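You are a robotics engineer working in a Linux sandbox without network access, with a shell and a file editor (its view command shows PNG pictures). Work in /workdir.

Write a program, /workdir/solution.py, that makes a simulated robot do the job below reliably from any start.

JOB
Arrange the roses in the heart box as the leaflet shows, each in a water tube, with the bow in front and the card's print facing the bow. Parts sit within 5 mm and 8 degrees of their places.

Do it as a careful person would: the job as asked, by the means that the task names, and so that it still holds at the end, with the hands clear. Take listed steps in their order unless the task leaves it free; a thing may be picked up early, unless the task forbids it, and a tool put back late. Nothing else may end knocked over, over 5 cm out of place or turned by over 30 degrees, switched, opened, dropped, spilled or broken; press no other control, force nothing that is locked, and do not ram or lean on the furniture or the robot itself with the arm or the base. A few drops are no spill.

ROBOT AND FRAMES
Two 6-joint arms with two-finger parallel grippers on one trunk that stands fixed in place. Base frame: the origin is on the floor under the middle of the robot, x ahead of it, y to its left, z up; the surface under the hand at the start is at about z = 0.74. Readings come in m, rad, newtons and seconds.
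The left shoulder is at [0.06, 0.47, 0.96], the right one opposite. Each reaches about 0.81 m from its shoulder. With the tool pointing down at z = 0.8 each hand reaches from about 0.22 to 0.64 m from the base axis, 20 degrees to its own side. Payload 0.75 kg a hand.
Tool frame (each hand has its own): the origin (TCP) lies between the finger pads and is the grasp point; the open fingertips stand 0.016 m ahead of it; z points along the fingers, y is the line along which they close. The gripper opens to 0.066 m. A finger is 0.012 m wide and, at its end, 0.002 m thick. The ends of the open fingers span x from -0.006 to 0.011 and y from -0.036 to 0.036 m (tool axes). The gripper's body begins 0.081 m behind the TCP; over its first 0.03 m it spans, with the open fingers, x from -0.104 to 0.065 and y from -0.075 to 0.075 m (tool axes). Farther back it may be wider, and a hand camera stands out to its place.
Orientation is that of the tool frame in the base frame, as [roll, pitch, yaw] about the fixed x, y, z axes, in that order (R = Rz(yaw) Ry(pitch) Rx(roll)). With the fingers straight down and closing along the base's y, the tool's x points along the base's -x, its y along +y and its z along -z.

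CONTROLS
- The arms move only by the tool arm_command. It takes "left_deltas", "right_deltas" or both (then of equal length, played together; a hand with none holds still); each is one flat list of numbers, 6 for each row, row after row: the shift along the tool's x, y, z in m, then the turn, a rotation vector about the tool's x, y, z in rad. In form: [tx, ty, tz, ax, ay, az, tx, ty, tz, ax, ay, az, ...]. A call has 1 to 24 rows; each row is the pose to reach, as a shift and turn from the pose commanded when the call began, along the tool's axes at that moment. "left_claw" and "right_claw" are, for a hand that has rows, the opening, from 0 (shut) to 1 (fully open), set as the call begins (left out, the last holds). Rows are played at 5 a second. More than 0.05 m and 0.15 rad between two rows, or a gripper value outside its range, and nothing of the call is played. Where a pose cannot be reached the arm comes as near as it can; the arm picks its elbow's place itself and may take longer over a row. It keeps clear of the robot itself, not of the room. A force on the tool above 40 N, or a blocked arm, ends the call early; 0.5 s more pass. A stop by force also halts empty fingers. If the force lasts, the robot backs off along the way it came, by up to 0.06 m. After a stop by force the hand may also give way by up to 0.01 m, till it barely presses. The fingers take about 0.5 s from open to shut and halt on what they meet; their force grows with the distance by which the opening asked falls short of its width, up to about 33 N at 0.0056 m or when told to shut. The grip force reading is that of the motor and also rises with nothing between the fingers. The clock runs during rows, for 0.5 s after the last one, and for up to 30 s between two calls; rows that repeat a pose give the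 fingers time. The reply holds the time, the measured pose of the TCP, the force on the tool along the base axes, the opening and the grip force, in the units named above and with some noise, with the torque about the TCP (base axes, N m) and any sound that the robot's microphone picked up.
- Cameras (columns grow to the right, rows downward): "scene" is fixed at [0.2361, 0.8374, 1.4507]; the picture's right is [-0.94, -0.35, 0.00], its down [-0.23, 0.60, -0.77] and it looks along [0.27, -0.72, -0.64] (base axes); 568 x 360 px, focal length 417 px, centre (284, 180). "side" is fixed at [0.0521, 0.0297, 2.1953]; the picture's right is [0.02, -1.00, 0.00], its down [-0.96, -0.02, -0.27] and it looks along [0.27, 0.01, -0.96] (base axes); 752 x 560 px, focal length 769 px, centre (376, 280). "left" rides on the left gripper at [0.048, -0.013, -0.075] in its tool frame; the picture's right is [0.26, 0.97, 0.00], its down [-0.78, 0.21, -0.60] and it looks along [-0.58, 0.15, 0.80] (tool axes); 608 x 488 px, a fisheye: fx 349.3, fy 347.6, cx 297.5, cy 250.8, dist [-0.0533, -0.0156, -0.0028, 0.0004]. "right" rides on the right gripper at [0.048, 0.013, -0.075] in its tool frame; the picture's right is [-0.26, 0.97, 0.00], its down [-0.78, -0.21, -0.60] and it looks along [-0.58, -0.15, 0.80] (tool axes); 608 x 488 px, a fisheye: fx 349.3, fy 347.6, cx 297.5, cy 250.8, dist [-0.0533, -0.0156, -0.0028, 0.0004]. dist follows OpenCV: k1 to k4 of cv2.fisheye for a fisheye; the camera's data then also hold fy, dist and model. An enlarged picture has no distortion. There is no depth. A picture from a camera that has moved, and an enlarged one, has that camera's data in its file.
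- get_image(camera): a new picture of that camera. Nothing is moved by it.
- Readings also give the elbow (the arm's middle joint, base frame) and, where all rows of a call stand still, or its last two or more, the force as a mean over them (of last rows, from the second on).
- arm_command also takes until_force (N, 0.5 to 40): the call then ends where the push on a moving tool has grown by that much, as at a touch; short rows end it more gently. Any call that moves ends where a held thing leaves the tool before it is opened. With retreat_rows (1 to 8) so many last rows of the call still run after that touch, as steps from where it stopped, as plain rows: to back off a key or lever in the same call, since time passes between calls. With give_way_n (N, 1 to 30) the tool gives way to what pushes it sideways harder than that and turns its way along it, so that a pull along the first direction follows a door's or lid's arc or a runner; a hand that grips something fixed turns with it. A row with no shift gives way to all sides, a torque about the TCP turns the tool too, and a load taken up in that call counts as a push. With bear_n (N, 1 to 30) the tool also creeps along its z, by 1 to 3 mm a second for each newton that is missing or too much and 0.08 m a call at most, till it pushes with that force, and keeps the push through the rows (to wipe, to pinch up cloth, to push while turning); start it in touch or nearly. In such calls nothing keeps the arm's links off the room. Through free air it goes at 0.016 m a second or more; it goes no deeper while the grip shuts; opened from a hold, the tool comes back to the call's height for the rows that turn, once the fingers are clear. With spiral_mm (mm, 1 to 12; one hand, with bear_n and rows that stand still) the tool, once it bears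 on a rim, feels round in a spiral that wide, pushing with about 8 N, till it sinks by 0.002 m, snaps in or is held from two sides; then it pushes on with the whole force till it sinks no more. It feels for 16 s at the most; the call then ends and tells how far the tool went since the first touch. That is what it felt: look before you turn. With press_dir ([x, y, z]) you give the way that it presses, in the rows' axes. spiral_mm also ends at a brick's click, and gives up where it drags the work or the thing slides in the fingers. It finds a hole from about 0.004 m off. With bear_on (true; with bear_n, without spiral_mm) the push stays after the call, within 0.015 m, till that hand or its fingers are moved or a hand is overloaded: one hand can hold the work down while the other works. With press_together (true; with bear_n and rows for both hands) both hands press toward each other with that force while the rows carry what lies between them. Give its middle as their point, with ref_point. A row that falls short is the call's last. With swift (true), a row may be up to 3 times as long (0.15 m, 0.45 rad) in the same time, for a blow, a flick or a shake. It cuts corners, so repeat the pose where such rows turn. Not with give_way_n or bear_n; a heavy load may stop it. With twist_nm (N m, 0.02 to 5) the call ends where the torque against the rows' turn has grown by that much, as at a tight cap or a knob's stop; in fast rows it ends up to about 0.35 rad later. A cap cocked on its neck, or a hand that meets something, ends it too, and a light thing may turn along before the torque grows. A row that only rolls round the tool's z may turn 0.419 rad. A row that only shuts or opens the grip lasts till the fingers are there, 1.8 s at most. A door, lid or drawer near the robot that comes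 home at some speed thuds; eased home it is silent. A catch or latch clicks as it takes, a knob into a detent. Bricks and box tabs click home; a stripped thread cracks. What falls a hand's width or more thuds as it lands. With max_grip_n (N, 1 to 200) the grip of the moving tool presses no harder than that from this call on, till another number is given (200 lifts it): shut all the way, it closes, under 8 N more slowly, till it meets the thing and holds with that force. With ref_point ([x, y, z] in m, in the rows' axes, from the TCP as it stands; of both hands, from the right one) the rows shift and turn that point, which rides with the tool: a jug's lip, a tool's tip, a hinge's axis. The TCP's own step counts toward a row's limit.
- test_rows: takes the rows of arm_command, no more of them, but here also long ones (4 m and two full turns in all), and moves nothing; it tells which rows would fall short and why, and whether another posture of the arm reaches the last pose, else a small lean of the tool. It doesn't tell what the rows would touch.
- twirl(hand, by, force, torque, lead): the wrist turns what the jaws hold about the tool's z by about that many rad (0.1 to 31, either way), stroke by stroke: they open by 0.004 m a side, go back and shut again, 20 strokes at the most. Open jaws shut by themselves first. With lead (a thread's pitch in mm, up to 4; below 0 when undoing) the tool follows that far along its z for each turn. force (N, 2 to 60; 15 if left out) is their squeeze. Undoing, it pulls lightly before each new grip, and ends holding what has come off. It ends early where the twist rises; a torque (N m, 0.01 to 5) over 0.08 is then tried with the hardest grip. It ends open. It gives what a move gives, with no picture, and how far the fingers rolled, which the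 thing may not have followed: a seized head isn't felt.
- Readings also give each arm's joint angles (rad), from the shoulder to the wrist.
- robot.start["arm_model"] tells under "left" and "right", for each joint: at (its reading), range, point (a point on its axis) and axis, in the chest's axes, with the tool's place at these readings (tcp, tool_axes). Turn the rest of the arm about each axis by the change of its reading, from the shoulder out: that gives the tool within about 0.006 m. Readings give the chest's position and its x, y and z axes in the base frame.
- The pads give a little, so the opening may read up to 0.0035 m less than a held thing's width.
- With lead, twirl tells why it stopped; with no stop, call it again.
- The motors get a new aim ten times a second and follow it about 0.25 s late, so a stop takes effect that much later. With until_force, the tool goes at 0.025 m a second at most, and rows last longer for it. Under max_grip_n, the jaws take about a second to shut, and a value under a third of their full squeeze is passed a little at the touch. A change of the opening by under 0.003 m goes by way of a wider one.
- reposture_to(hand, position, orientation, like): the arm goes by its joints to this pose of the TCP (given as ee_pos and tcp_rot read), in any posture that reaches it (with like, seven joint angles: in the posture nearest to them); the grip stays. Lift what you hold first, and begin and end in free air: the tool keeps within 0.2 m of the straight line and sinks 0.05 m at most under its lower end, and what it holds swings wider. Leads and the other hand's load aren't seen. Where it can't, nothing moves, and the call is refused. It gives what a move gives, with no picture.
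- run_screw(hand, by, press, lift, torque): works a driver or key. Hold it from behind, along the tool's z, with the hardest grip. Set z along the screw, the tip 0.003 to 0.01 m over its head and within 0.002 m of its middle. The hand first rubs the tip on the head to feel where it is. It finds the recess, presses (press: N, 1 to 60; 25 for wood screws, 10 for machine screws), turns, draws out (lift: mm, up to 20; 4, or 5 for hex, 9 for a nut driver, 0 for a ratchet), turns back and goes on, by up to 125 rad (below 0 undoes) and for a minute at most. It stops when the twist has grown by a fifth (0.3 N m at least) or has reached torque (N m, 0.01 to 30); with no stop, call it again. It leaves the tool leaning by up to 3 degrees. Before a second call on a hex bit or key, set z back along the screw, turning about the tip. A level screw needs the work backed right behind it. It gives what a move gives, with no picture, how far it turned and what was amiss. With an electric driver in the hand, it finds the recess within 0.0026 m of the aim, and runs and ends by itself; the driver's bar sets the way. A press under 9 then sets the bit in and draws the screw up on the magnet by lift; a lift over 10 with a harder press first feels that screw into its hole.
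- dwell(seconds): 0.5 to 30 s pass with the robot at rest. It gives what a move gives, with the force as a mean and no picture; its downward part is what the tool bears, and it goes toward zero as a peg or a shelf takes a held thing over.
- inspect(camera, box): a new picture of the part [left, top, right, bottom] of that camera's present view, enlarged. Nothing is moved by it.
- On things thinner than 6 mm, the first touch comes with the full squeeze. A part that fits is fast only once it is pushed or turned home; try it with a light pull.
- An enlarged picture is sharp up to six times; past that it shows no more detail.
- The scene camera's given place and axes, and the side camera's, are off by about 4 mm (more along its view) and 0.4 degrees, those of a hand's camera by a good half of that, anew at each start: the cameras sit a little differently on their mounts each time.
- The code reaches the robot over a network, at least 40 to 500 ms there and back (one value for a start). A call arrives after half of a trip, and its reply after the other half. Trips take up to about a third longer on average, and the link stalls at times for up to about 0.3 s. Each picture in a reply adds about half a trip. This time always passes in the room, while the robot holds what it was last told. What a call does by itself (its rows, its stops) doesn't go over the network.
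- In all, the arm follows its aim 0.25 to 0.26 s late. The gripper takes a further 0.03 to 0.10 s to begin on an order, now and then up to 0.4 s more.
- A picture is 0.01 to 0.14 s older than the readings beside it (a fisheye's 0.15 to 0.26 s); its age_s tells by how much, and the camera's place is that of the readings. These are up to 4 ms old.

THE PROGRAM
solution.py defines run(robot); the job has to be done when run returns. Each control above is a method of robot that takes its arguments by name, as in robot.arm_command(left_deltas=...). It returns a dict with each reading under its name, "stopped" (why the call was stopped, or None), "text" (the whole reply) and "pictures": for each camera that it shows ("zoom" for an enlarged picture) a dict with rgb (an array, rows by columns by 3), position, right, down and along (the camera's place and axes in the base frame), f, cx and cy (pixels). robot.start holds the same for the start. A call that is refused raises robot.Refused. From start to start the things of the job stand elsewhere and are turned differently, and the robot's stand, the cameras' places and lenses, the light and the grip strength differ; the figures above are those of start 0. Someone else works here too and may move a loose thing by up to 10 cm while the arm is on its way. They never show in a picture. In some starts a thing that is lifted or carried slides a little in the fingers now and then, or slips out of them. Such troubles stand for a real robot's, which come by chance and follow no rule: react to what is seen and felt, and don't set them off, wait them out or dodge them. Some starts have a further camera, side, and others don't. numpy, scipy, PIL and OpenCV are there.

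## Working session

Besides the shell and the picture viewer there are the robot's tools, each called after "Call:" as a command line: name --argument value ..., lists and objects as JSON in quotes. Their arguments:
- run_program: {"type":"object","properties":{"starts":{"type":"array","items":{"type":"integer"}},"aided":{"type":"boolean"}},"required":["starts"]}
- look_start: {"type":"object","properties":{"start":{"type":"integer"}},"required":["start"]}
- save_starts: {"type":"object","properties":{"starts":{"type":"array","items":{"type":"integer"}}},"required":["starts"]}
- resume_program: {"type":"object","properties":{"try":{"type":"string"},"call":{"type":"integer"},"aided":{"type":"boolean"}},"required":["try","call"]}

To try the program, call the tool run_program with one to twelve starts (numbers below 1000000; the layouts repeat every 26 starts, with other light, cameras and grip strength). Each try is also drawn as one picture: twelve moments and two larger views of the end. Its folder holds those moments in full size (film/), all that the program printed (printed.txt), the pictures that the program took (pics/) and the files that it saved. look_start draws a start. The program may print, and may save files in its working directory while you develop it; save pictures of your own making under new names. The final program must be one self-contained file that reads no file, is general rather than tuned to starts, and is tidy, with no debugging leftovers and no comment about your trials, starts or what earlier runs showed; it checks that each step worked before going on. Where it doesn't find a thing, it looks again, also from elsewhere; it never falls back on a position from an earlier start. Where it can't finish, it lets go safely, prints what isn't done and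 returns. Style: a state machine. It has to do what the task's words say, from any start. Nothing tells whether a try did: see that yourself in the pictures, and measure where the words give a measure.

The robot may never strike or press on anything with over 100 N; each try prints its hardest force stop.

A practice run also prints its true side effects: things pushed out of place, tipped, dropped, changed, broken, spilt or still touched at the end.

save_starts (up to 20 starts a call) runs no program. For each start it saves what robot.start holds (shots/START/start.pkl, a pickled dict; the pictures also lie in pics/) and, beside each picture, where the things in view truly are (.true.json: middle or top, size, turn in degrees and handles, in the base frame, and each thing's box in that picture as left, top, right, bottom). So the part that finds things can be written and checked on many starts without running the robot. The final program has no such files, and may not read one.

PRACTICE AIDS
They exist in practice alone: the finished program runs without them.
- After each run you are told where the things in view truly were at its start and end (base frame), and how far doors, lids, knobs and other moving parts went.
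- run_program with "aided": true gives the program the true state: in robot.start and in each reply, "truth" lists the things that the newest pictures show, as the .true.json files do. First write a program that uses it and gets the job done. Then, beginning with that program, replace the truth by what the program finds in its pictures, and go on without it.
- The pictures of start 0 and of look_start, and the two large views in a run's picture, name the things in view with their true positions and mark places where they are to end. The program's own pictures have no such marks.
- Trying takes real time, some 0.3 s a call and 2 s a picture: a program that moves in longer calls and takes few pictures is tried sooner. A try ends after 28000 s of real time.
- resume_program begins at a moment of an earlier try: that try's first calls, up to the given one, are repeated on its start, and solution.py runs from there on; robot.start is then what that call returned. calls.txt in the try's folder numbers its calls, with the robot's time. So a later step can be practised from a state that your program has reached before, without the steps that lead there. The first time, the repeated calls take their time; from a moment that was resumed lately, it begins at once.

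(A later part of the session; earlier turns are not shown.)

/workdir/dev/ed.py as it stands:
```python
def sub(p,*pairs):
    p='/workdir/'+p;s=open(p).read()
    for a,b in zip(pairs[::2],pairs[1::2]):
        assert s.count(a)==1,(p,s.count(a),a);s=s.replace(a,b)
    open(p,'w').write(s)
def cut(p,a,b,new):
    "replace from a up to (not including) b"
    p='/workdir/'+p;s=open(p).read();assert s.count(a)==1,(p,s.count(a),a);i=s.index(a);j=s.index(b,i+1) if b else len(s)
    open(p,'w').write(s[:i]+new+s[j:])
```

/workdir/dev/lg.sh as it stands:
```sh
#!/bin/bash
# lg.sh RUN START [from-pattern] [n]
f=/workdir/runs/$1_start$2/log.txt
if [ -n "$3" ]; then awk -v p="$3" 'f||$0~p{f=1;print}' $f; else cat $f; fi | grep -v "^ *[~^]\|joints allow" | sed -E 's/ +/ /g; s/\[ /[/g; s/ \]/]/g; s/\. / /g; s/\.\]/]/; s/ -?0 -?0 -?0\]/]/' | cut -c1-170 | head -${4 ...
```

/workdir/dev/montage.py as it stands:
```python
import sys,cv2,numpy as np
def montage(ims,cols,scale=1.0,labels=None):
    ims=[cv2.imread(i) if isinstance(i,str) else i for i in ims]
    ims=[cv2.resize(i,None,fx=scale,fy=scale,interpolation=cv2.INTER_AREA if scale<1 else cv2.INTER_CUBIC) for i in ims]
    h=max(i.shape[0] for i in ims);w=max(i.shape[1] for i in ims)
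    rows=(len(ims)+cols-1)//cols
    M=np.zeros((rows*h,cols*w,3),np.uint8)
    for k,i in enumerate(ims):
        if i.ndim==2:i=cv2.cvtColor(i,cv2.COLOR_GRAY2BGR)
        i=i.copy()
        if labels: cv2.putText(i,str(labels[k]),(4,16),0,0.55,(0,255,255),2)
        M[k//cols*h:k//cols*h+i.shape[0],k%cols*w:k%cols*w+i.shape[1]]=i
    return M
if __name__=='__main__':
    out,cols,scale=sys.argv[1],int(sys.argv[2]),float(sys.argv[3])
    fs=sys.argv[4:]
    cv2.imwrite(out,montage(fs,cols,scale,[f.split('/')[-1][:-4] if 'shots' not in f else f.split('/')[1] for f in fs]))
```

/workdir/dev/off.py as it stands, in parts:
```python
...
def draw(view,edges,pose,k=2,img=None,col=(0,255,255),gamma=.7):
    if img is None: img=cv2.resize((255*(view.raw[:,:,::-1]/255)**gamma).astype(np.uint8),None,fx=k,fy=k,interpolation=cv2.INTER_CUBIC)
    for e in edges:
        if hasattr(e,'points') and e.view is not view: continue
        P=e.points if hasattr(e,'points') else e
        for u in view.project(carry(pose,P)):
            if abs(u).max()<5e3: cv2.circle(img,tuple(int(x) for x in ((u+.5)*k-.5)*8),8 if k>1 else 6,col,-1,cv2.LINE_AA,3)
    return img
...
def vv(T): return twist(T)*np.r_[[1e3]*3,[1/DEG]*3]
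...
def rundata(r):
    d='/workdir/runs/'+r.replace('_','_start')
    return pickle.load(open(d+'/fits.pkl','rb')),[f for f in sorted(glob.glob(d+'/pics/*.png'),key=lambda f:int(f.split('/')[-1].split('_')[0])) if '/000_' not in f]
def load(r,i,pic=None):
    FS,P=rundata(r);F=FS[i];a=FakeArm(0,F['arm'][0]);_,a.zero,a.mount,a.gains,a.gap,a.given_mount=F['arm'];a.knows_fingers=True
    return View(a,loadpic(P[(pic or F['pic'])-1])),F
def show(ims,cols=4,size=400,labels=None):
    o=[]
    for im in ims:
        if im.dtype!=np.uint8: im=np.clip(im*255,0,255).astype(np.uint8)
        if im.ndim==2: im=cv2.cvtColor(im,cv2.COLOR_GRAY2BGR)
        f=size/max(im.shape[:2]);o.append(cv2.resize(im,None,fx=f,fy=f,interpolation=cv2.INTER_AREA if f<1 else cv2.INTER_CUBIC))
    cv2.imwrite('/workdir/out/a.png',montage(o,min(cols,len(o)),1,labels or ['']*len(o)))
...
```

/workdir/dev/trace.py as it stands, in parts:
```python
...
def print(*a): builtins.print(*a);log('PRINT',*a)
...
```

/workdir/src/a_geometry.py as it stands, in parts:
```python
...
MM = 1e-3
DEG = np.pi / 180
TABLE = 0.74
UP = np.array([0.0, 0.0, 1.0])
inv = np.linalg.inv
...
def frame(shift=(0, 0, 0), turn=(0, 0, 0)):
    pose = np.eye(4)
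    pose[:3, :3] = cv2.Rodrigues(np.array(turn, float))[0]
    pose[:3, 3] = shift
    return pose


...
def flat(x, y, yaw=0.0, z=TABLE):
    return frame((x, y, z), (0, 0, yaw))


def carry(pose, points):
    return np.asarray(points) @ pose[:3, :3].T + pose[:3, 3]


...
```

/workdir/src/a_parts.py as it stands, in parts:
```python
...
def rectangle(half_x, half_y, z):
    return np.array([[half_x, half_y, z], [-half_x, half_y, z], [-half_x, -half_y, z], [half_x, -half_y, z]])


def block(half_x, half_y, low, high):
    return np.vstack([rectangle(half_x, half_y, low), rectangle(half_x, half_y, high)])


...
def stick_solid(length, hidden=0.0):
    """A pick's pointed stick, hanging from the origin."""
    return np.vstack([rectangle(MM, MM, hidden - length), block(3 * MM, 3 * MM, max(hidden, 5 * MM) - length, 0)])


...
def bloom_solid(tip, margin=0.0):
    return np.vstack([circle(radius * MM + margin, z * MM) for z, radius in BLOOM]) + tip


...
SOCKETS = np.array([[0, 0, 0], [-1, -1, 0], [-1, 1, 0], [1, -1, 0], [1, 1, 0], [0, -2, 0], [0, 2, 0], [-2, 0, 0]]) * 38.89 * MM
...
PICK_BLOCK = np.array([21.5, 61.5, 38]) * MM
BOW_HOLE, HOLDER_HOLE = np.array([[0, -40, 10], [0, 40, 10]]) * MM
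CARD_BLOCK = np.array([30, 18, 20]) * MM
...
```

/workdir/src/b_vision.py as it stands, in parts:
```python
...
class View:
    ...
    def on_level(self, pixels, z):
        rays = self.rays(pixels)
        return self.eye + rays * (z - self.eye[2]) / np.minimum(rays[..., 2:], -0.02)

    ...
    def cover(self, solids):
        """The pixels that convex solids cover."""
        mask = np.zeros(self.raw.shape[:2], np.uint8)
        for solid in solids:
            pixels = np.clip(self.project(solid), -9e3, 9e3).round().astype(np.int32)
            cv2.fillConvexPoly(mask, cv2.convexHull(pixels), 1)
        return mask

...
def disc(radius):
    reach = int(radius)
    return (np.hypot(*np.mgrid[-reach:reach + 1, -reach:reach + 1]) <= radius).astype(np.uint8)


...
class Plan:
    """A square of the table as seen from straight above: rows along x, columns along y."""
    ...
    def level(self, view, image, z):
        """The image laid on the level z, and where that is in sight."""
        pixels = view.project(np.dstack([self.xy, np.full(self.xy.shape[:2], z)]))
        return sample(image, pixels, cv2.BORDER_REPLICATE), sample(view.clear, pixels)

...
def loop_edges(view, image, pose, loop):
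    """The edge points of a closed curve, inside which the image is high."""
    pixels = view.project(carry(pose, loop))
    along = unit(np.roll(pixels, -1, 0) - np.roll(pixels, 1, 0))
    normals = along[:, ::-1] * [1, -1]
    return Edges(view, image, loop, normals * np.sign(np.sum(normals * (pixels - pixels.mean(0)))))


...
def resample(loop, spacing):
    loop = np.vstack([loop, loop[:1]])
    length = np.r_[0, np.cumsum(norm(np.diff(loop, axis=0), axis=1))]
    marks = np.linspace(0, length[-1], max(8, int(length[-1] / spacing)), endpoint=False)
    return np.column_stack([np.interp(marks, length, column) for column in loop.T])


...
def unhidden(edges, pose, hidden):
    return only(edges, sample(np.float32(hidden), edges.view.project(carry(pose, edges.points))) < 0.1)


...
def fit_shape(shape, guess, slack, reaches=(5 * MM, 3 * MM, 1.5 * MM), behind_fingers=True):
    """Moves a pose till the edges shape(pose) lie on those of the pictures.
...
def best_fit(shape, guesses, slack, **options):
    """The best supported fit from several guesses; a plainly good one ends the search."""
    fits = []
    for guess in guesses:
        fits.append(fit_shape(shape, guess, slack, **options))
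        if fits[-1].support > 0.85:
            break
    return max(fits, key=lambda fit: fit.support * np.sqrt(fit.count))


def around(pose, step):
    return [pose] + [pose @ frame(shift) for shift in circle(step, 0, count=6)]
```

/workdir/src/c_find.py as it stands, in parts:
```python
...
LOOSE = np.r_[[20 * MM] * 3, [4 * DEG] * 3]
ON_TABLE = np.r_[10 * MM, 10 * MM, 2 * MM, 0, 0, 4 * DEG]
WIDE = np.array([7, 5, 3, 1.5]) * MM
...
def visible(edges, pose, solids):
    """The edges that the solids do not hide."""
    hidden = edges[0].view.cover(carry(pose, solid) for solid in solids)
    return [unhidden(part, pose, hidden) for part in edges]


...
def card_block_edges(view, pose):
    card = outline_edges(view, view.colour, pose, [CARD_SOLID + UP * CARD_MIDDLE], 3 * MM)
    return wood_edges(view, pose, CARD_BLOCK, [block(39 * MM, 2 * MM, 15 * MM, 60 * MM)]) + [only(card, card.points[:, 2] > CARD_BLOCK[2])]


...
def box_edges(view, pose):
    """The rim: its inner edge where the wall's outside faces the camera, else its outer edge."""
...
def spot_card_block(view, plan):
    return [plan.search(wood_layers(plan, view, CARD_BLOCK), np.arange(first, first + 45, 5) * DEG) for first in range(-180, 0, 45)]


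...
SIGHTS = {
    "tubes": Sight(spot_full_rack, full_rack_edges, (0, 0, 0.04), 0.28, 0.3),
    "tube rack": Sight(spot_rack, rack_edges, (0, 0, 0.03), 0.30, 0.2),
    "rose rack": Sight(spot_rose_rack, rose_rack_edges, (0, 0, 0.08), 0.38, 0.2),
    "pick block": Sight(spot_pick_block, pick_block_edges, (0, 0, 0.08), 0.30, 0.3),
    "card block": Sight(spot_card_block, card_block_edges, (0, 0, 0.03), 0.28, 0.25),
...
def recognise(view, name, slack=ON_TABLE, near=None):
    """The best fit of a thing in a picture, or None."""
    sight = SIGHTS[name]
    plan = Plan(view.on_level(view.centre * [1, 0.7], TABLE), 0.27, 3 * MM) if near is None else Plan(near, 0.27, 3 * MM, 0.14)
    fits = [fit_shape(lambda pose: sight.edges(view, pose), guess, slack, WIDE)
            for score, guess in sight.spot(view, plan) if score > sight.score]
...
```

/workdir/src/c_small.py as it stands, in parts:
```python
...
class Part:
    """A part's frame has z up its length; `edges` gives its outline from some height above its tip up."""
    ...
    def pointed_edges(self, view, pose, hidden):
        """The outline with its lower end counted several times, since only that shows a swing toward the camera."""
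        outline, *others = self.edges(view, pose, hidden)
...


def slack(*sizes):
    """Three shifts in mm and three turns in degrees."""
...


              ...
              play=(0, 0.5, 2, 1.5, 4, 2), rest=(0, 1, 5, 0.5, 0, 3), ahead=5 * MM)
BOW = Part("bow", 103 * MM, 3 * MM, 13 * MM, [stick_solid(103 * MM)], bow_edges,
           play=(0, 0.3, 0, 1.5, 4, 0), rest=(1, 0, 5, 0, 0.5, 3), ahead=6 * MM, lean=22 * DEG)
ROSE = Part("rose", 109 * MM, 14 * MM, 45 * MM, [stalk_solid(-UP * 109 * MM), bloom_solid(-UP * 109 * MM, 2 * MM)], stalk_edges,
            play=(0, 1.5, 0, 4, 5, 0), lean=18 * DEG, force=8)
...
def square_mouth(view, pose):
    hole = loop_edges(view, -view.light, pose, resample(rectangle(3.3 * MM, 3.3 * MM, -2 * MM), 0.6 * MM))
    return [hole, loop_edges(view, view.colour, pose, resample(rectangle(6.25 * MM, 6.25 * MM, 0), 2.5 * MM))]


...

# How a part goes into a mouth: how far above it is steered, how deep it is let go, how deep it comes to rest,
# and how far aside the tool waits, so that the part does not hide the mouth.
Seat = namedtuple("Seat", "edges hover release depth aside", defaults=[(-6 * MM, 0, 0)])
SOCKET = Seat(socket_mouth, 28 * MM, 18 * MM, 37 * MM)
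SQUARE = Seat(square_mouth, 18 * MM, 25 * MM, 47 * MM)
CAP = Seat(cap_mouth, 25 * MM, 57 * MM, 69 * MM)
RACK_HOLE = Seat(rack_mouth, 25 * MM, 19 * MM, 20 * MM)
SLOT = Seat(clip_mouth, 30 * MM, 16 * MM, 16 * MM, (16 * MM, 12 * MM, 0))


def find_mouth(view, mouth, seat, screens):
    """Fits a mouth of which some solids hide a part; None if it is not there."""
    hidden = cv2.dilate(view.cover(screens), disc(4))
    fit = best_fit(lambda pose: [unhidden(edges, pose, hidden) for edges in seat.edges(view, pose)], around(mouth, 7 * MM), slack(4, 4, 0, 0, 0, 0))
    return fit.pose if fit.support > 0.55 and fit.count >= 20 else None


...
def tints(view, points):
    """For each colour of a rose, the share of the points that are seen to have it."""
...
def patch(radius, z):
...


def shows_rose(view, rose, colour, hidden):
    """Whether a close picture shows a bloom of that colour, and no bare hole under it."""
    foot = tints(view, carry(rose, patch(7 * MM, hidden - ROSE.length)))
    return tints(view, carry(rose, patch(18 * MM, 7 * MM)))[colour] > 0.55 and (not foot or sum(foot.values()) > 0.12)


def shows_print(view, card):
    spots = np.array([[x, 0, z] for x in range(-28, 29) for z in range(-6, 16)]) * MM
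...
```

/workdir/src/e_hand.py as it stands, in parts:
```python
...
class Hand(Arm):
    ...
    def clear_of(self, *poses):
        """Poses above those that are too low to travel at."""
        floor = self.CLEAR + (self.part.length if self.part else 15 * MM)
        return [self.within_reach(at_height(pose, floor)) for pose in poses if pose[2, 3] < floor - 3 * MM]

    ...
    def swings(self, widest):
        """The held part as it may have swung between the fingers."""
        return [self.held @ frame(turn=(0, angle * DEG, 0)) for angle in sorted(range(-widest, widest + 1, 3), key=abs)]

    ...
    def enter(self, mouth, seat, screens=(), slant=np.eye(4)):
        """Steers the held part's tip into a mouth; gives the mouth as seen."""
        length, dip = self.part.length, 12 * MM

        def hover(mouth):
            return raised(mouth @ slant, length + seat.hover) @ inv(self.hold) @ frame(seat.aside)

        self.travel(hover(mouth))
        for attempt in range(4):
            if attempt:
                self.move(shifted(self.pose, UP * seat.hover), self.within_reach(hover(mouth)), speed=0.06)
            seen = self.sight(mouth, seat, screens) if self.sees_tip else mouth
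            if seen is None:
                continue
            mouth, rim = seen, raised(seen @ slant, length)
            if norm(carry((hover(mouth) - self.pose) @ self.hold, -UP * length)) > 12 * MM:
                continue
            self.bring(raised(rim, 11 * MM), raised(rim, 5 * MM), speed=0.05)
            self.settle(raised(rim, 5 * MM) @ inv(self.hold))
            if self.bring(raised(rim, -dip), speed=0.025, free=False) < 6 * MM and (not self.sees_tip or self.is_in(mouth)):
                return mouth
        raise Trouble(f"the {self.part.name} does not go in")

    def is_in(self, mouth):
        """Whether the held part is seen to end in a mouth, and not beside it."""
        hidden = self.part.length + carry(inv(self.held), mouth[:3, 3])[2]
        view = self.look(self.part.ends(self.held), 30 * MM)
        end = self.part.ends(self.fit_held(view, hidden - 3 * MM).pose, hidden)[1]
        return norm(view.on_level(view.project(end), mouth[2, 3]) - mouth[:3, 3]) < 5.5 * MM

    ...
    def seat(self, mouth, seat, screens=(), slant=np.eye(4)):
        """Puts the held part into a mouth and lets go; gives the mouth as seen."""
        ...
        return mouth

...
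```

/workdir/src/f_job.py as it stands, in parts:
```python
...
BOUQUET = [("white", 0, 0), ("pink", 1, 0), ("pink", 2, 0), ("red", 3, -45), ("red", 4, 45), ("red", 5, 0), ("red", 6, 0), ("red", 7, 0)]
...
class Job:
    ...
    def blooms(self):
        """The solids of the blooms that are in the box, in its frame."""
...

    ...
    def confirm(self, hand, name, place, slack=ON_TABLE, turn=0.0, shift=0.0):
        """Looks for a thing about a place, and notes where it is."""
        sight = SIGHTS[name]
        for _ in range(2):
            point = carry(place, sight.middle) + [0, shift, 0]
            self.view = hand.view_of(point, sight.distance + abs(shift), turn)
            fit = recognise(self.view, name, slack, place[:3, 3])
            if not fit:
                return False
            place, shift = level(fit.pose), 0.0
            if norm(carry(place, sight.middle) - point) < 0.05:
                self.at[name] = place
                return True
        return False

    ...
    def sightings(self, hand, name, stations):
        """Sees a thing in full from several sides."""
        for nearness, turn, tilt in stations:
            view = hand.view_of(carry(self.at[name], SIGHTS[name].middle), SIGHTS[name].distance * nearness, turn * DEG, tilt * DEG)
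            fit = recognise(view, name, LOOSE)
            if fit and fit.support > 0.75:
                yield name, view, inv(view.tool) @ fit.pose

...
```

```bash
cd /workdir; dev/lg.sh 017 59 "STATE take_bow" 50; python3 dev/fits.py 017_11:191 017_59:199,202,203,204,205,206,207 -w -s 380 -c 4
```

```text
STATE take_bow the bow t=905 call 571 cpu 54
 fit#198 recognise pick block sup 0.98 n 83 [-0.2 2.5 2.6 0 0 2]
 fit#199 examine sup 0.53 n 182 [4.1 4.4 0 -0.3 0.2 -0.7]
 TROUBLE the bow is not where it should be
STATE recover the bow t=911 call 575 cpu 55
 move left recover [0.7 0 -0.1] gap 51.7
 fit#200 recognise box sup 0.63 n 146 [1.1 -3.4 -0.9 0 0 -1.1]
STATE take_bow the bow t=921 call 583 cpu 55
 fit#201 recognise pick block sup 1.00 n 83 [0.5 0.3 2.9 0 0 1.7]
 fit#202 examine sup 0.61 n 182 [4.5 3.8 0 -0.3 0.2 -0.6]
 settle [-0.5 0.5 -0.8 0.1 0.2 -0]
 grip 13.3
 move left take_bow [0.9 0.3 -0.6 0.1 0.3 -0] gap 13.3
STATE set_part the bow t=934 call 591 cpu 56
 fit#203 fit_held sup 0.68 n 104 [0 -0 -0 -1.7 4.6 0.1]
 fit#204 find_mouth sup 0.89 n 13 [7 0.3 0]
 fit#205 fit_held sup 0.96 n 82 [0 0 -0 1.2 -1.7 0]
 fit#206 find_mouth sup 0.54 n 64 [-4.9 1.2 0]
 fit#207 fit_held sup 0.81 n 77 [-0 0.1 0 1 0.6 -0]
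 fit#208 find_mouth sup 0.64 n 64 [-4.8 0.5 0]
 settle [-0.6 0 -0.7 0 0.3 -0.3]
 move left enter [1.2 1.1 1.5 0.1 -0.3 0] gap 12.9
 fit#209 fit_held sup 0.54 n 57 [-0 0 0 0.8 -0.8 0]
 move left seat [1.3 1.1 1.3 -0.1 -0.3 0] gap 12.9
STATE check_part the bow t=951 call 605 cpu 57
 fit#210 height_over sup 0.72 n 166 [0.5 -0 7.5 0 0 -1.8]
STATE find_card the card t=956 call 608 cpu 58
 fit#211 recognise card block sup 0.96 n 111 [7.2 -10.2 35.5 3.8 -0.3 -0.9]
 fit#212 recognise card block sup 0.98 n 115 [-0.5 0.5 -0.7 0.3 -0.5 -1.1]
 fit#213 recognise card block sup 0.96 n 115 [-0.5 1.1 -1.7 0.2 0 -15.3]
 fit#214 recognise card block sup 0.75 n 141 [1.4 -2 11.4 -1.8 -1.3 -0.2]
 fit#215 recognise card block sup 0.74 n 158 [1.5 -1.9 15.5 -1.6 -1.4 -14.4]
 fit#216 recognise card block sup 0.99 n 107 [0 1.4 0.6 0.5 -0.5 -0.6]
 fit#217 recognise card block sup 0.55 n 151 [-2.2 -0.9 3.6 2 5.3 -7.1]
 fit#218 recognise card block sup 0.79 n 162 [17.6 -0.4 36.9 -0.5 -6.8 0.9]
 fit#219 recognise card block sup 0.65 n 157 [-0.9 -2.3 0.6 -4.5 0.3 -7.8]
 TROUBLE the card block is not to be seen
STATE recover the card t=988 call 637 cpu 60
 fit#220 recognise box sup 0.61 n 151 [4.7 0.8 -4.8 0 0 -2.1]
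 fit#221 recognise box sup 0.52 n 138 [-0.5 -2.3 0.3 0 0 -1.7]
 fit#222 recognise box sup 0.46 n 150 [4.5 2.3 -0.9 3.8 1.1 -4.8]
 TROUBLE the box is not to be seen
STATE recover the card t=1023 call 668 cpu 63
 fit#223 recognise box sup 0.61 n 151 [7.2 1.2 -4.6 0 0 2.1]
 fit#224 recognise box sup 0.47 n 138 [-0.5 -0.7 0.2 0 0 -2.4]
 TROUBLE the box is not to be seen
STATE recover the card t=1055 call 698 cpu 65
 fit#225 recognise box sup 0.62 n 151 [7.3 1.2 -4.9 0 0 -1.9]
 TROUBLE the box is not to be seen
STATE recover the card t=1088 call 728 cpu 67
```

View /workdir/out/a.png

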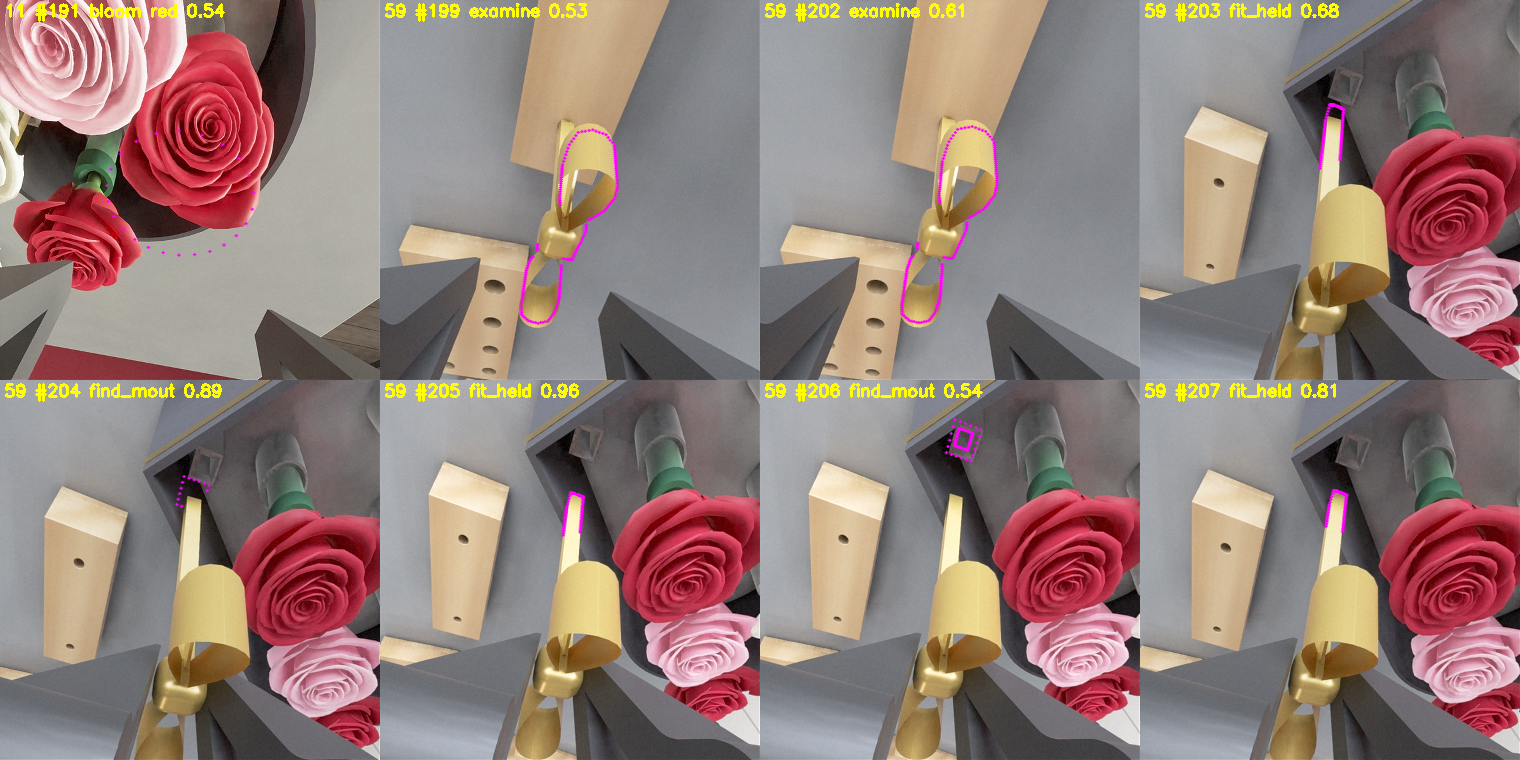

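```bash
cd /workdir; dev/lg.sh 017 11 "STATE take_over_rose rose 7" 32; python3 dev/fits.py 017_11:187..192 -w -s 420 -c 3
```

```text
STATE take_over_rose rose 7 (red) t=774 call 520 cpu 52
 fit#186 find_mouth sup 0.81 n 36 [-1.3 3.9 0]
 fit#187 find_lean sup 0.90 n 100 [0.1 -0.3 0 0 0.6 0]
 fit#188 find_mouth sup 0.95 n 47 [1 -2.5 0]
 settle [0 -0.2 0.7 -0.1 -0 -0.2]
 grip 47.3
 move left take_over_rose [-0.4 -0.1 -1.3 0.2 0 0] gap 47.3
STATE set_part rose 7 (red) t=793 call 530 cpu 53
 fit#189 fit_held sup 0.67 n 214 [0 -1.1 0 -0.1 10.4 0]
 fit#190 find_mouth sup 1.00 n 39 [1.8 0 0]
 settle [0.2 -1 -0.1 0 -0.1 -0.1]
 move left enter [0.5 -0.4 0.1 0.1 -0.2 0] gap 47.3
 move left seat [0.3 -0.2 2 0 -0.3 -0.1] gap 47.0
STATE check_part rose 7 (red) t=809 call 538 cpu 54
 fit#191 bloom red sup 0.54 n 100 [0 0 0]
 TROUBLE rose 7 (red) is not in its place
STATE recover rose 7 (red) t=809 call 539 cpu 54
 move left recover [0.1 -0.1 -0 -0.1 0 0.1] gap 66.0
 fit#192 recognise box sup 0.68 n 148 [0.8 -2.5 1.3 0 0 -4.3]
STATE take_rose rose 7 (red) t=817 call 547 cpu 54
 fit#193 recognise rose rack sup 0.97 n 77 [0.3 0.5 0.1 0 0 0.6]
 move right approach [-0.5 -2.1 -3.7 0.1 0.2 -0.2] gap 65.8
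 fit#194 bloom red sup 0.99 n 19 [0 0 0]
 settle [0.8 0.5 0.3 0 -0.3 -0.1]
 grip 45.5
 move right take_rose [0.9 -0.8 4.9 0.1 -0.3 -0.3] gap 45.2
STATE pass_rose rose 7 (red) t=831 call 556 cpu 55
 fit#195 fit_held sup 0.71 n 192 [-0 0.1 0 -0.2 -1.5 0]
 fit#196 find_mouth sup 1.00 n 60 [0.5 -2.7 0]
 settle [-0.2 -0.3 -0.8 0.2 0.1 -0.2]
 move right enter [0.7 -0.3 0.2 0 0.1 -0.3] gap 45.2
 fit#197 fit_held sup 0.77 n 176 [0 0.1 0 -0.2 0.9 0]
```

View /workdir/out/a.png

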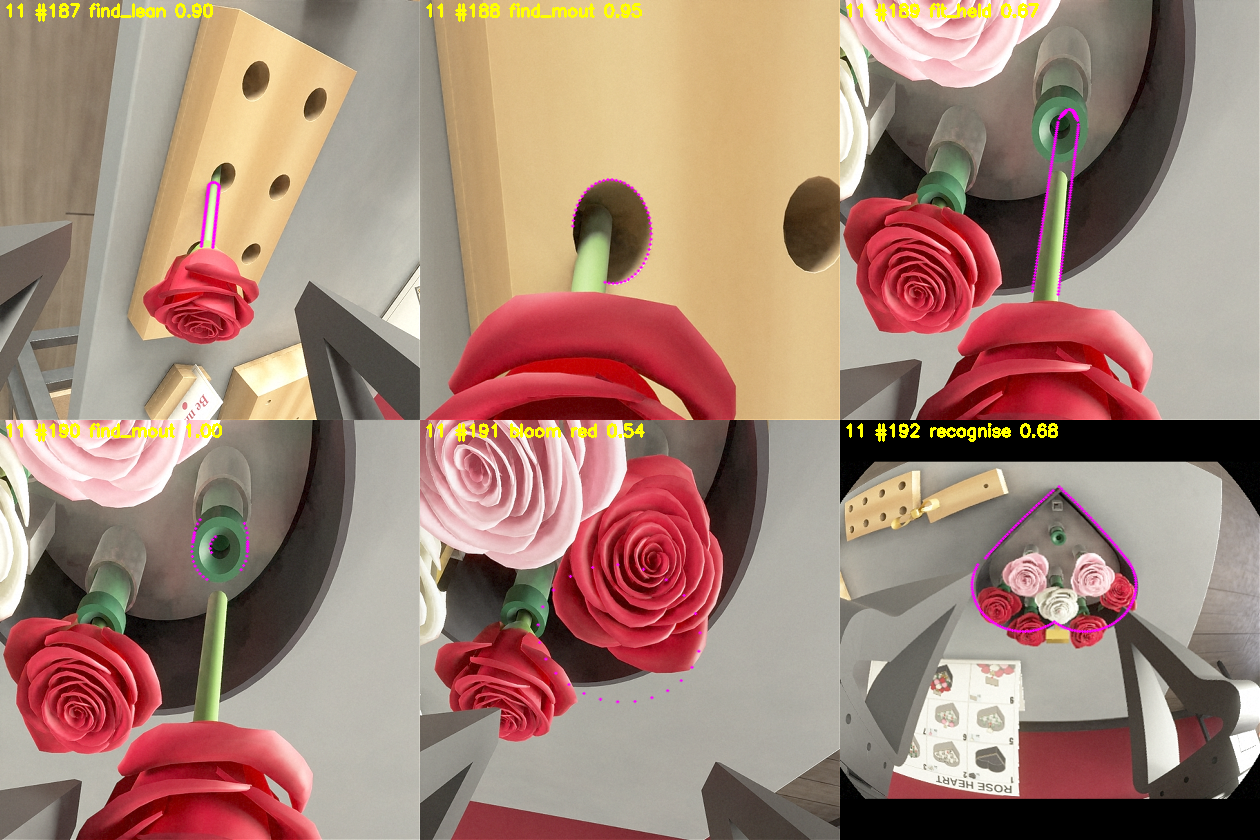

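```bash
cd /workdir; cat dev/t33.py; grep -n "TRUTH.*red" runs/017_start11/log.txt | tail -8; grep -n "TRUTH.*water" runs/017_start11/log.txt | tail -8; cat dev/mock.py | head -80
```

```text
exec(open('/workdir/dev/off.py').read())
ims=[];L=[];R={};C=[];T=[]
for d in sorted(sum((glob.glob(f'runs/{a}_*/fits.pkl') for a in sys.argv[1:]),[])):
    r=d.split('/')[1].replace('start','');FS,_=rundata(r)
    for i,F in enumerate(FS[:-1]):
        if F['who']=='fit_held' and (FS[i+1]['who'] in('sight','find_mouth') and FS[i+1]['pic']==F['pic'] or FS[i+1]['state']=='recover' and F['support']<.5) and F['arm'][4]>.035:
            if F['state']=='pass_rose' and i%3: continue
            v,F=load(r,i);g=[F['guess']@frame(turn=(b*DEG,a*DEG,0)) for b in (0,-4,4,-8,8,-12,12,-16,16) for a in sorted(range(-30,31,3),key=abs)]
            f=best_fit(lambda p:ROSE.pointed_edges(v,p,0),g,slack(*ROSE.play));R.setdefault(F['state'],[]).append(round(float(f.support),2))
            F["state"]=="set_part" and T.append(vv(inv(F["guess"])@f.pose)[3])
            c=sample(v.rgb,v.project(carry(f.pose,np.outer(np.arange(-105,-80),UP*MM)))).mean(0);C.append(np.r_[c/c.sum(),c.sum()])
            ims.append((f.support,crop(draw(v,ROSE.edges(v,f.pose,0),f.pose,1,col=(255,0,255)),v,ROSE.ends(f.pose)[1:],1,190),crop(2*v.leafy+.3,v,ROSE.ends(f.pose)[1:],1,190),'%s %d %.2f'%(r[4:],i,f.support)))
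for k,x in R.items(): print(k,len(x),np.percentile(x,[0,5,25,50,75]));print(np.round(T))
print(np.percentile(C,[2,10,50,90,98],axis=0)*[100,100,100,1]);ims.sort(key=lambda x:x[0]);ims=ims[:9]
show([x[1] for x in ims]+[x[2] for x in ims],9,170,[x[3] for x in ims]*2)
342:  TRUTH short red rose [0.339, 0.033, 0.797] -47.0 39 [0.732, 0.861]
359:  TRUTH short red rose [0.591, 0.311, 0.815] 14.0 1 [0.752, 0.877]
389:  TRUTH short red rose [0.592, 0.389, 0.815] 71.0 1 [0.753, 0.877]
419:  TRUTH short red rose [0.553, 0.271, 0.815] -168.0 1 [0.752, 0.877]
479:  TRUTH short red rose [0.518, 0.321, 1.03] 109.0 21 [0.961, 1.099]
486:  TRUTH short red rose [0.523, 0.323, 1.029] 109.0 22 [0.96, 1.099]
124:  TRUTH capped water tube [0.59, 0.39, 0.784] -46.0 0 [0.747, 0.822]
139:  TRUTH capped water tube [0.55, 0.273, 0.784] -46.0 0 [0.747, 0.822]
155:  TRUTH capped water tube [0.552, 0.429, 0.784] -46.0 0 [0.747, 0.822]
171:  TRUTH capped water tube [0.552, 0.35, 0.784] -47.0 0 [0.747, 0.822]
187:  TRUTH capped water tube [0.513, 0.312, 0.784] -45.0 0 [0.747, 0.822]
202:  TRUTH capped water tube [0.592, 0.311, 0.784] -46.0 0 [0.747, 0.822]
203:  TRUTH capped water tube [0.514, 0.389, 0.784] -43.0 0 [0.747, 0.822]
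234:  TRUTH capped water tube [0.553, 0.272, 0.784] -46.0 0 [0.747, 0.822]
"""mock.py [starts] : kinematic dry run; prints limit violations per state"""
exec(open('/workdir/dev/off.py').read())
import collections,time
np.set_printoptions(precision=2)
CARDS=[(207,127,0),(200,132,-30),(210,140,0),(200,132,30),(185,132,0),(205,114,0),(222,138,-40),(200,132,0),(202,130,10),(208,110,-10),(215,115,-15),(218,138,-10),(206,130,-20),(203,124,20),(187,136,-35),(204,121,-5),(207,120,0),(231,124,30),(198,126,10),(194,139,-35),(209,135,-10),(193,125,-25),(198,132,0),(207,131,-20),(210,135,15),(207,130,-15)]
def layout(s):
    T=json.load(open(f'/workdir/shots/{s}/pics/000_scene.true.json'))['things']
    for c in('side','left','right'):
        f=f'/workdir/shots/{s}/pics/000_{c}.true.json'
        if os.path.exists(f): T+=[t for t in json.load(open(f))['things'] if not any(o['centre']==t['centre'] for o in T)]
    H=lambda n:next(flat(*t['centre'][:2],(t['yaw']+90)*DEG)@frame((.0365,0,0)) for t in T if t['name']==n)
    W=dict(box=H('heart box'),insert=H('tube insert'));b=carry(W['box'],(-.0365,0,0))
    tu=[t for t in T if 'water' in t['name']];yaw=(tu[0]['yaw']+90)*DEG;loc=carry(inv(flat(0,0,yaw)),[t['centre'] for t in tu])
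    W['tubes']=W['tube rack']=level(flat(0,0,yaw)@frame((loc.min(0)+loc.max(0))/2))
    pk=np.array(sorted(t['centre'][:2] for t in T if 'pink' in t['name']));W['rose rack']=flat(*pk[0],heading(pk[1]-pk[0])+np.arctan(.5))@frame((.08,-.08,0))
    W['pick block']=flat(b[0]-.2,b[1]+.22,(s%3-1)*20*DEG);c=CARDS[s];W['card block']=flat(b[0]+.2-.003*c[1],b[1]+.42-.003*c[0],(c[2]-90)*DEG);W['roses']=list(carry(W['rose rack'],ROSE_HOLES[:8])[:,:2])
    return W
class Mock:
    class Refused(Exception): pass
    def __init__(m,s):
        m.start=pickle.load(open(f'/workdir/shots/{s}/start.pkl','rb'));m.P={h:readpose(m.start,h) for h in('left','right')};m.gap=dict(left=.066,right=.066);m.t=0;m.bad=collections.defaultdict(dict)
        m.M={h:inv(m.P[h])@camera_pose(m.start['pictures'][h]) for h in m.P}
    def reply(m):
        r=dict(stopped=None,text='',time=m.t)
        for h,P in m.P.items(): r.update({h+'_ee_pos':P[:3,3],h+'_tcp_rot':Rotation.from_matrix(P[:3,:3]).as_euler('xyz'),h+'_finger_gap':m.gap[h]})
        return r
    def flag(m,k,v):
        if v>0: d=m.bad[STATE[0]];d[k]=round(max(d.get(k,0),float(v)),3)
    def arm_command(m,**k):
        for h in m.P:
            if h+'_deltas' not in k: continue
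            a=getattr(m.job,h);P0=m.P[h];q0=a.joints(P0)
            for r in np.reshape(k[h+'_deltas'],(-1,6)):
                P=m.P[h]=P0@frame(r[:3],r[3:]);q=a.joints(P);m.t+=.2;n=h[0]
                m.flag(n+'reach',norm(a.wrist(P))-.596);m.flag(n+'q4lo',.35-q[4]);m.flag(n+'q4hi',q[4]-2.15);m.flag(n+'q5',abs(q[5])-2.95);m.flag(n+'q1',q[1]-1.21);m.flag(n+'jump',abs(q-q0).max()-.35);q0=q
                body=carry(P,np.array([[x,y,z] for x,w in((-.104,.023),(-.04,.075),(.04,.075),(.065,.03)) for y in(-w,w) for z in(-.081,-.111)]))
                m.flag(n+'low',.81-body[:,2].min())
            m.t+=.7
            if h+'_claw' in k:
                g=k[h+'_claw']*.066;f=sys._getframe()
                while f and f.f_code.co_name!='close_on': f=f.f_back
                m.gap[h]=f.f_locals['part'].width if f and g==0 else g
        return m.reply()
    def reposture_to(m,hand,position,orientation,like): m.P[hand]=frame(position,Rotation.from_euler('xyz',orientation).as_rotvec());return m.reply()
    def dwell(m,seconds): return m.reply()
    def get_image(m,camera):
        p=dict(m.start['pictures'][camera]);C=m.P[camera]@m.M[camera];p.update(position=C[:3,3],right=C[:3,0],down=C[:3,1],along=C[:3,2]);m.t+=.3;return dict(pictures={camera:p,'zoom':p})
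    def inspect(m,camera,box):
        assert 0<=box[0]<box[2]<=608 and 0<=box[1]<box[3]<=488,box
        return m.get_image(camera)
STATE=[None];IMS=[]
for _n in('colour','light','green','gold','rosy','warm','yellow','leafy'): setattr(View,_n,np.zeros((488,608),'f4'))
def fit_shape(shape,guess,*a,**k):
    E=shape(guess);n=sum(len(match_edges(e._replace(image=View.light),guess,.002,True)[2]) for e in E);tot=sum(len(e.points) for e in E)
    f=sys._getframe(1)
    if f.f_code.co_name=='best_fit': f=f.f_back
    if os.environ.get('DRAW') and os.environ['DRAW'] in STATE[0]+' '+f.f_code.co_name:
        v=E[-1].view;im=np.dstack([v.clear*120+60]*3).astype('u1')
        for e in E:
            if e.view is v:
                for p in v.project(carry(guess,e.points)): cv2.circle(im,tuple(int(x) for x in p),1,(0,0,255),-1)
        cv2.putText(im,'%s %d/%d'%(f.f_code.co_name,n,tot),(10,30),0,.8,(0,255,0),2);IMS.append(im)
    f.f_code.co_name!='recheck' and M.flag('few '+f.f_code.co_name,max(22,.2*tot)-n);return Fit(guess,1,99,0)
def best_fit(shape,guesses,*a,**k): return fit_shape(shape,list(guesses)[0])
def recognise(view,name,*a,**k): return Fit(M.job.at['box'] if name=='box' and 'box' in M.job.at else W[name],1,99,0)
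def learn_camera(a,v): a.knows_fingers=True
def learn_joints(*a): return np.zeros(3)
def tints(view,pts):
    d=norm(np.array(W['roses']+[(9,9)])-pts.mean(0)[:2],axis=1);return collections.defaultdict(lambda:d.min()<.03)
def shows_rose(view,rose,colour,hid):
    d=norm(np.array(W['roses']+[(9,9)])-rose[:2,3],axis=1);M.flag('footout',.7-np.mean(sample(view.clear,view.project(carry(rose,patch(.007,hid-ROSE.length))))))
    if d.min()<.03: W['roses'].pop(d.argmin())
    return True
def shows_print(*a): return True
Arm.lags=lambda s,q:np.zeros((2,6))
if os.path.exists('/workdir/dev/mock_more.py'): exec(open('/workdir/dev/mock_more.py').read())
for s in map(int,sys.argv[1:] or range(26)):
    W=layout(s);M=Mock(s);job=M.job=Job(M);st=job.survey;t0=time.time()
    while st: STATE[0]=st.__name__+(' '+job.step.part.name if st.__name__.endswith('part') else '');st=st();M.flag('lent',bool(job.lent) and STATE[0]=='lend_stand');[M.flag('lean',np.arccos(-h.hold[2,2]).round(2)*57.3*(not h.sees_tip or h.part is CARD)) for h in(job.left,job.right) if h.part]
    print(s,'t=%.0f cpu %.0f'%(M.t,time.time()-t0),dict(M.bad),flush=True)
```

```bash
cd /workdir; cat > /tmp/e1.py <<'E'
exec(open('/workdir/dev/ed.py').read())
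sub('src/b_vision.py','if fits[-1].support > 0.85:','if fits[-1].support > 0.85 and fits[-1].count >= 24:')
sub('src/c_small.py',
 'BOW = Part("bow", 103 * MM, 3 * MM, 13 * MM, [stick_solid(103 * MM)]','BOW = Part("bow", 107 * MM, 3 * MM, 13 * MM, [stick_solid(107 * MM)]',
 'hole = loop_edges(view, -view.light, pose, resample(rectangle(3.3','hole = loop_edges(view, -2 * view.light, pose, resample(rectangle(3.3',
 'loop_edges(view, view.colour, pose, resample(rectangle(6.25','loop_edges(view, 2 * view.colour, pose, resample(rectangle(6.25')
cut('src/c_small.py','# How a part goes into a mouth','def find_mouth','''# How a part goes into a mouth: how far above it is steered, how deep it is let go, how deep it comes to rest,
# how far from the middle it may seem to enter, and how far aside the tool waits, so that the part does not hide the mouth.
Seat = namedtuple("Seat", "edges hover release depth leeway aside", defaults=[(-6 * MM, 0, 0)])
SOCKET = Seat(socket_mouth, 28 * MM, 18 * MM, 37 * MM, 7 * MM)
SQUARE = Seat(square_mouth, 20 * MM, 25 * MM, 47 * MM, 7 * MM, (-9 * MM, 0, 0))
CAP = Seat(cap_mouth, 25 * MM, 57 * MM, 69 * MM, 6.5 * MM)
RACK_HOLE = Seat(rack_mouth, 25 * MM, 19 * MM, 20 * MM, 13 * MM)
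SLOT = Seat(clip_mouth, 30 * MM, 16 * MM, 16 * MM, 6 * MM, (16 * MM, 12 * MM, 0))


''')
cut('src/c_small.py','def shows_rose','def shows_print','''def shows_rose(view, rose, colour, hidden):
    """Whether a close picture shows a bloom of that colour there, with a stalk or other blooms below it."""
    foot = tints(view, carry(rose, np.vstack([patch(6 * MM, hidden - ROSE.length + z * MM) for z in range(0, 14, 2)])))
    return tints(view, carry(rose, patch(17 * MM, 7 * MM)))[colour] > 0.7 and (not foot or sum(foot.values()) > 0.05)


''')
sub('src/a_parts.py','[[0, -40, 10], [0, 40, 10]]','[[0, -40, 10], [0, 39, 10]]')
cut('src/c_find.py','def recognise',None,'''def recognise(view, name, slack=ON_TABLE, near=None, load=()):
    """The best fit of a thing, near a pose or anywhere in a picture, or None. It may bear a load of solids."""
    sight = SIGHTS[name]
    plan = Plan(view.on_level(view.centre * [1, 0.7], TABLE), 0.27, 3 * MM) if near is None else Plan(near[:3, 3], 0.27, 3 * MM, 0.14)
    guesses = [guess for score, guess in sight.spot(view, plan) if score > sight.score] + ([] if near is None else [near])
    fits = [fit_shape(lambda pose: visible(sight.edges(view, pose), pose, load), guess, slack, WIDE) for guess in guesses]
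    return max((fit for fit in fits if fit.support > 0.58 and fit.count > 30), key=lambda fit: fit.support, default=None)
''')
sub('src/e_hand.py',
 'floor = self.CLEAR + (self.part.length if self.part else 15 * MM)','floor = self.CLEAR + max(self.part.length if self.part else 0, 45 * MM)',
 '''        return [self.held @ frame(turn=(0, angle * DEG, 0)) for angle in sorted(range(-widest, widest + 1, 3), key=abs)]''',
 '''        across = range(-16, 17, 4) if self.part is ROSE else [0]
        turns = sorted(product(across, range(-widest, widest + 1, 3), [0]), key=lambda turn: np.hypot(2 * turn[0], turn[1]))
        return [self.held @ frame(turn=np.multiply(turn, DEG)) for turn in turns]''',
 'length, dip = self.part.length, 12 * MM','length, dip, sighted = self.part.length, 12 * MM, self.sees_tip',
 'if self.sees_tip else mouth','if sighted else mouth',
 '(not self.sees_tip or self.is_in(mouth))','(not sighted or self.is_in(mouth, seat))',
 'def is_in(self, mouth):','def is_in(self, mouth, seat):',
 '- mouth[:3, 3]) < 5.5 * MM','- mouth[:3, 3]) < seat.leeway')
sub('src/f_job.py','fit.support > 0.75:\n                yield','fit.support > 0.62:\n                yield',
 'fit = recognise(self.view, name, slack, place[:3, 3])','fit = recognise(self.view, name, slack, place, self.blooms() if name == "box" else ())')
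E
python3 /tmp/e1.py; cat > dev/t36.py <<'E'
exec(open('/workdir/dev/off.py').read())
import time
def bl(n): return [bloom_solid(SOCKETS[s]+UP*.013,.005) for _,s,_ in BOUQUET[:n]]
bow=[block(.015,.036,.08,.125)+[-.1195,0,0]];hol=[block(.006,.016,.06,.155)+[.0325,0,0]]
ims=[];L=[]
for r,i,ld in [('017_11',192,bl(7)+hol),('017_59',200,bl(8)+hol)]+[('017_59',k,bl(8)+hol+bow) for k in (220,221,222,223,224)]:
    v,F=load(r,i);f=recognise(v,'box',ON_TABLE,level(F['pose'])@flat(.003,.003,.03,0),ld)
    print(r,i,F['support'],f and (f.support,f.count,vv(f.pose)),vv(F['pose']))
    if f: ims.append(draw(v,visible(box_edges(v,f.pose),f.pose,ld),f.pose,2,col=(255,0,255)))
for p in(186,188):
    v,F=load('017_59',212,p);f=recognise(v,'card block',LOOSE,level(F['pose']));print(f and (f.support,f.count,vv(f.pose)),vv(F['pose']),[s for s,_ in spot_card_block(v,Plan(F['pose'][:3,3],.27,.003,.14))])
    ims.append(draw(v,card_block_edges(v,F['pose']),F['pose'],2,col=(255,0,255)))
for i in(204,206,208):
    v,F=load('017_59',i);G=rundata('017_59')[0][i-1];hid=cv2.dilate(v.cover([carry(G['pose'],BOW.body[0])]),disc(4))
    f=best_fit(lambda p:[unhidden(e,p,hid) for e in square_mouth(v,p)],around(F['guess'],.007),slack(4,4,0,0,0,0));print(i,f.support,f.count,vv(f.pose))
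v,F=load('017_11',189);t=time.time()
g=[F['guess']@frame(turn=np.multiply(t,DEG)) for t in sorted(product(range(-16,17,4),range(-30,31,3),[0]),key=lambda t:np.hypot(2*t[0],t[1]))]
f=best_fit(lambda p:ROSE.pointed_edges(v,p,0),g,slack(*ROSE.play));print(f.support,vv(inv(F['guess'])@f.pose),time.time()-t)
show(ims[:3]+ims[-3:],3,500)
E
python3 dev/t36.py
```

```text
017_11 192 0.6766015 (np.float32(0.80269223), 49, array([546.85, 342.04, 740.06,   0.  ,   0.  ,  -0.3 ])) [546.04 342.78 741.29   0.     0.    -0.33]
017_59 200 0.6264988 (np.float32(0.79268295), 82, array([552.96, 378.97, 739.39,   0.  ,   0.  ,   1.65])) [554.88 378.78 739.13   0.     0.     2.87]
017_59 220 0.60655826 (np.float32(0.6760563), 71, array([560.77, 381.85, 739.54,   0.  ,   0.  ,   1.59])) [559.82 381.74 735.2    0.     0.     1.94]
017_59 221 0.5177745 None [548.84 378.29 740.33   0.     0.     2.28]
017_59 222 0.4634788 (np.float32(0.60493827), 81, array([557.29, 383.19, 736.01,   0.  ,   0.  ,   1.15])) [549.31 379.58 739.12   3.69   1.34   3.17]
017_59 223 0.6107035 (np.float32(0.63380283), 71, array([560.91, 382.33, 739.54,   0.  ,   0.  ,   1.49])) [559.31 381.86 735.41   0.     0.     2.08]
017_59 224 0.47197548 (np.float32(0.583146), 52, array([548.68, 376.88, 740.45,   0.  ,   0.  ,   1.63])) [548.71 376.86 740.18   0.     0.     1.59]
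(np.float32(0.7970515), 144, array([ 347.83, -131.88,  743.77,   -0.03,   -1.2 , -106.45])) [ 349.59 -131.88  739.32   -0.27   -0.62 -106.11] [np.float32(0.23061816), np.float32(0.2911728), np.float32(0.26435256), np.float32(0.20106354)]
(np.float32(0.76551723), 145, array([ 347.89, -131.92,  740.01,   -0.04,   -0.41, -106.13])) [ 349.59 -131.88  739.32   -0.27   -0.62 -106.11] [np.float32(0.23346797), np.float32(0.29060048), np.float32(0.2675293), np.float32(0.20429336)]
204 0.6309164 61 [428.06 375.37 794.     0.     0.   -87.13]
206 0.653284 64 [440.9  367.58 794.     0.     0.   -87.13]
208 0.6975747 64 [435.7  377.65 794.     0.     0.   -87.13]
0.7231378 [ 0.   -1.03  0.    1.39  1.59 -0.04] 3.9953806400299072
```

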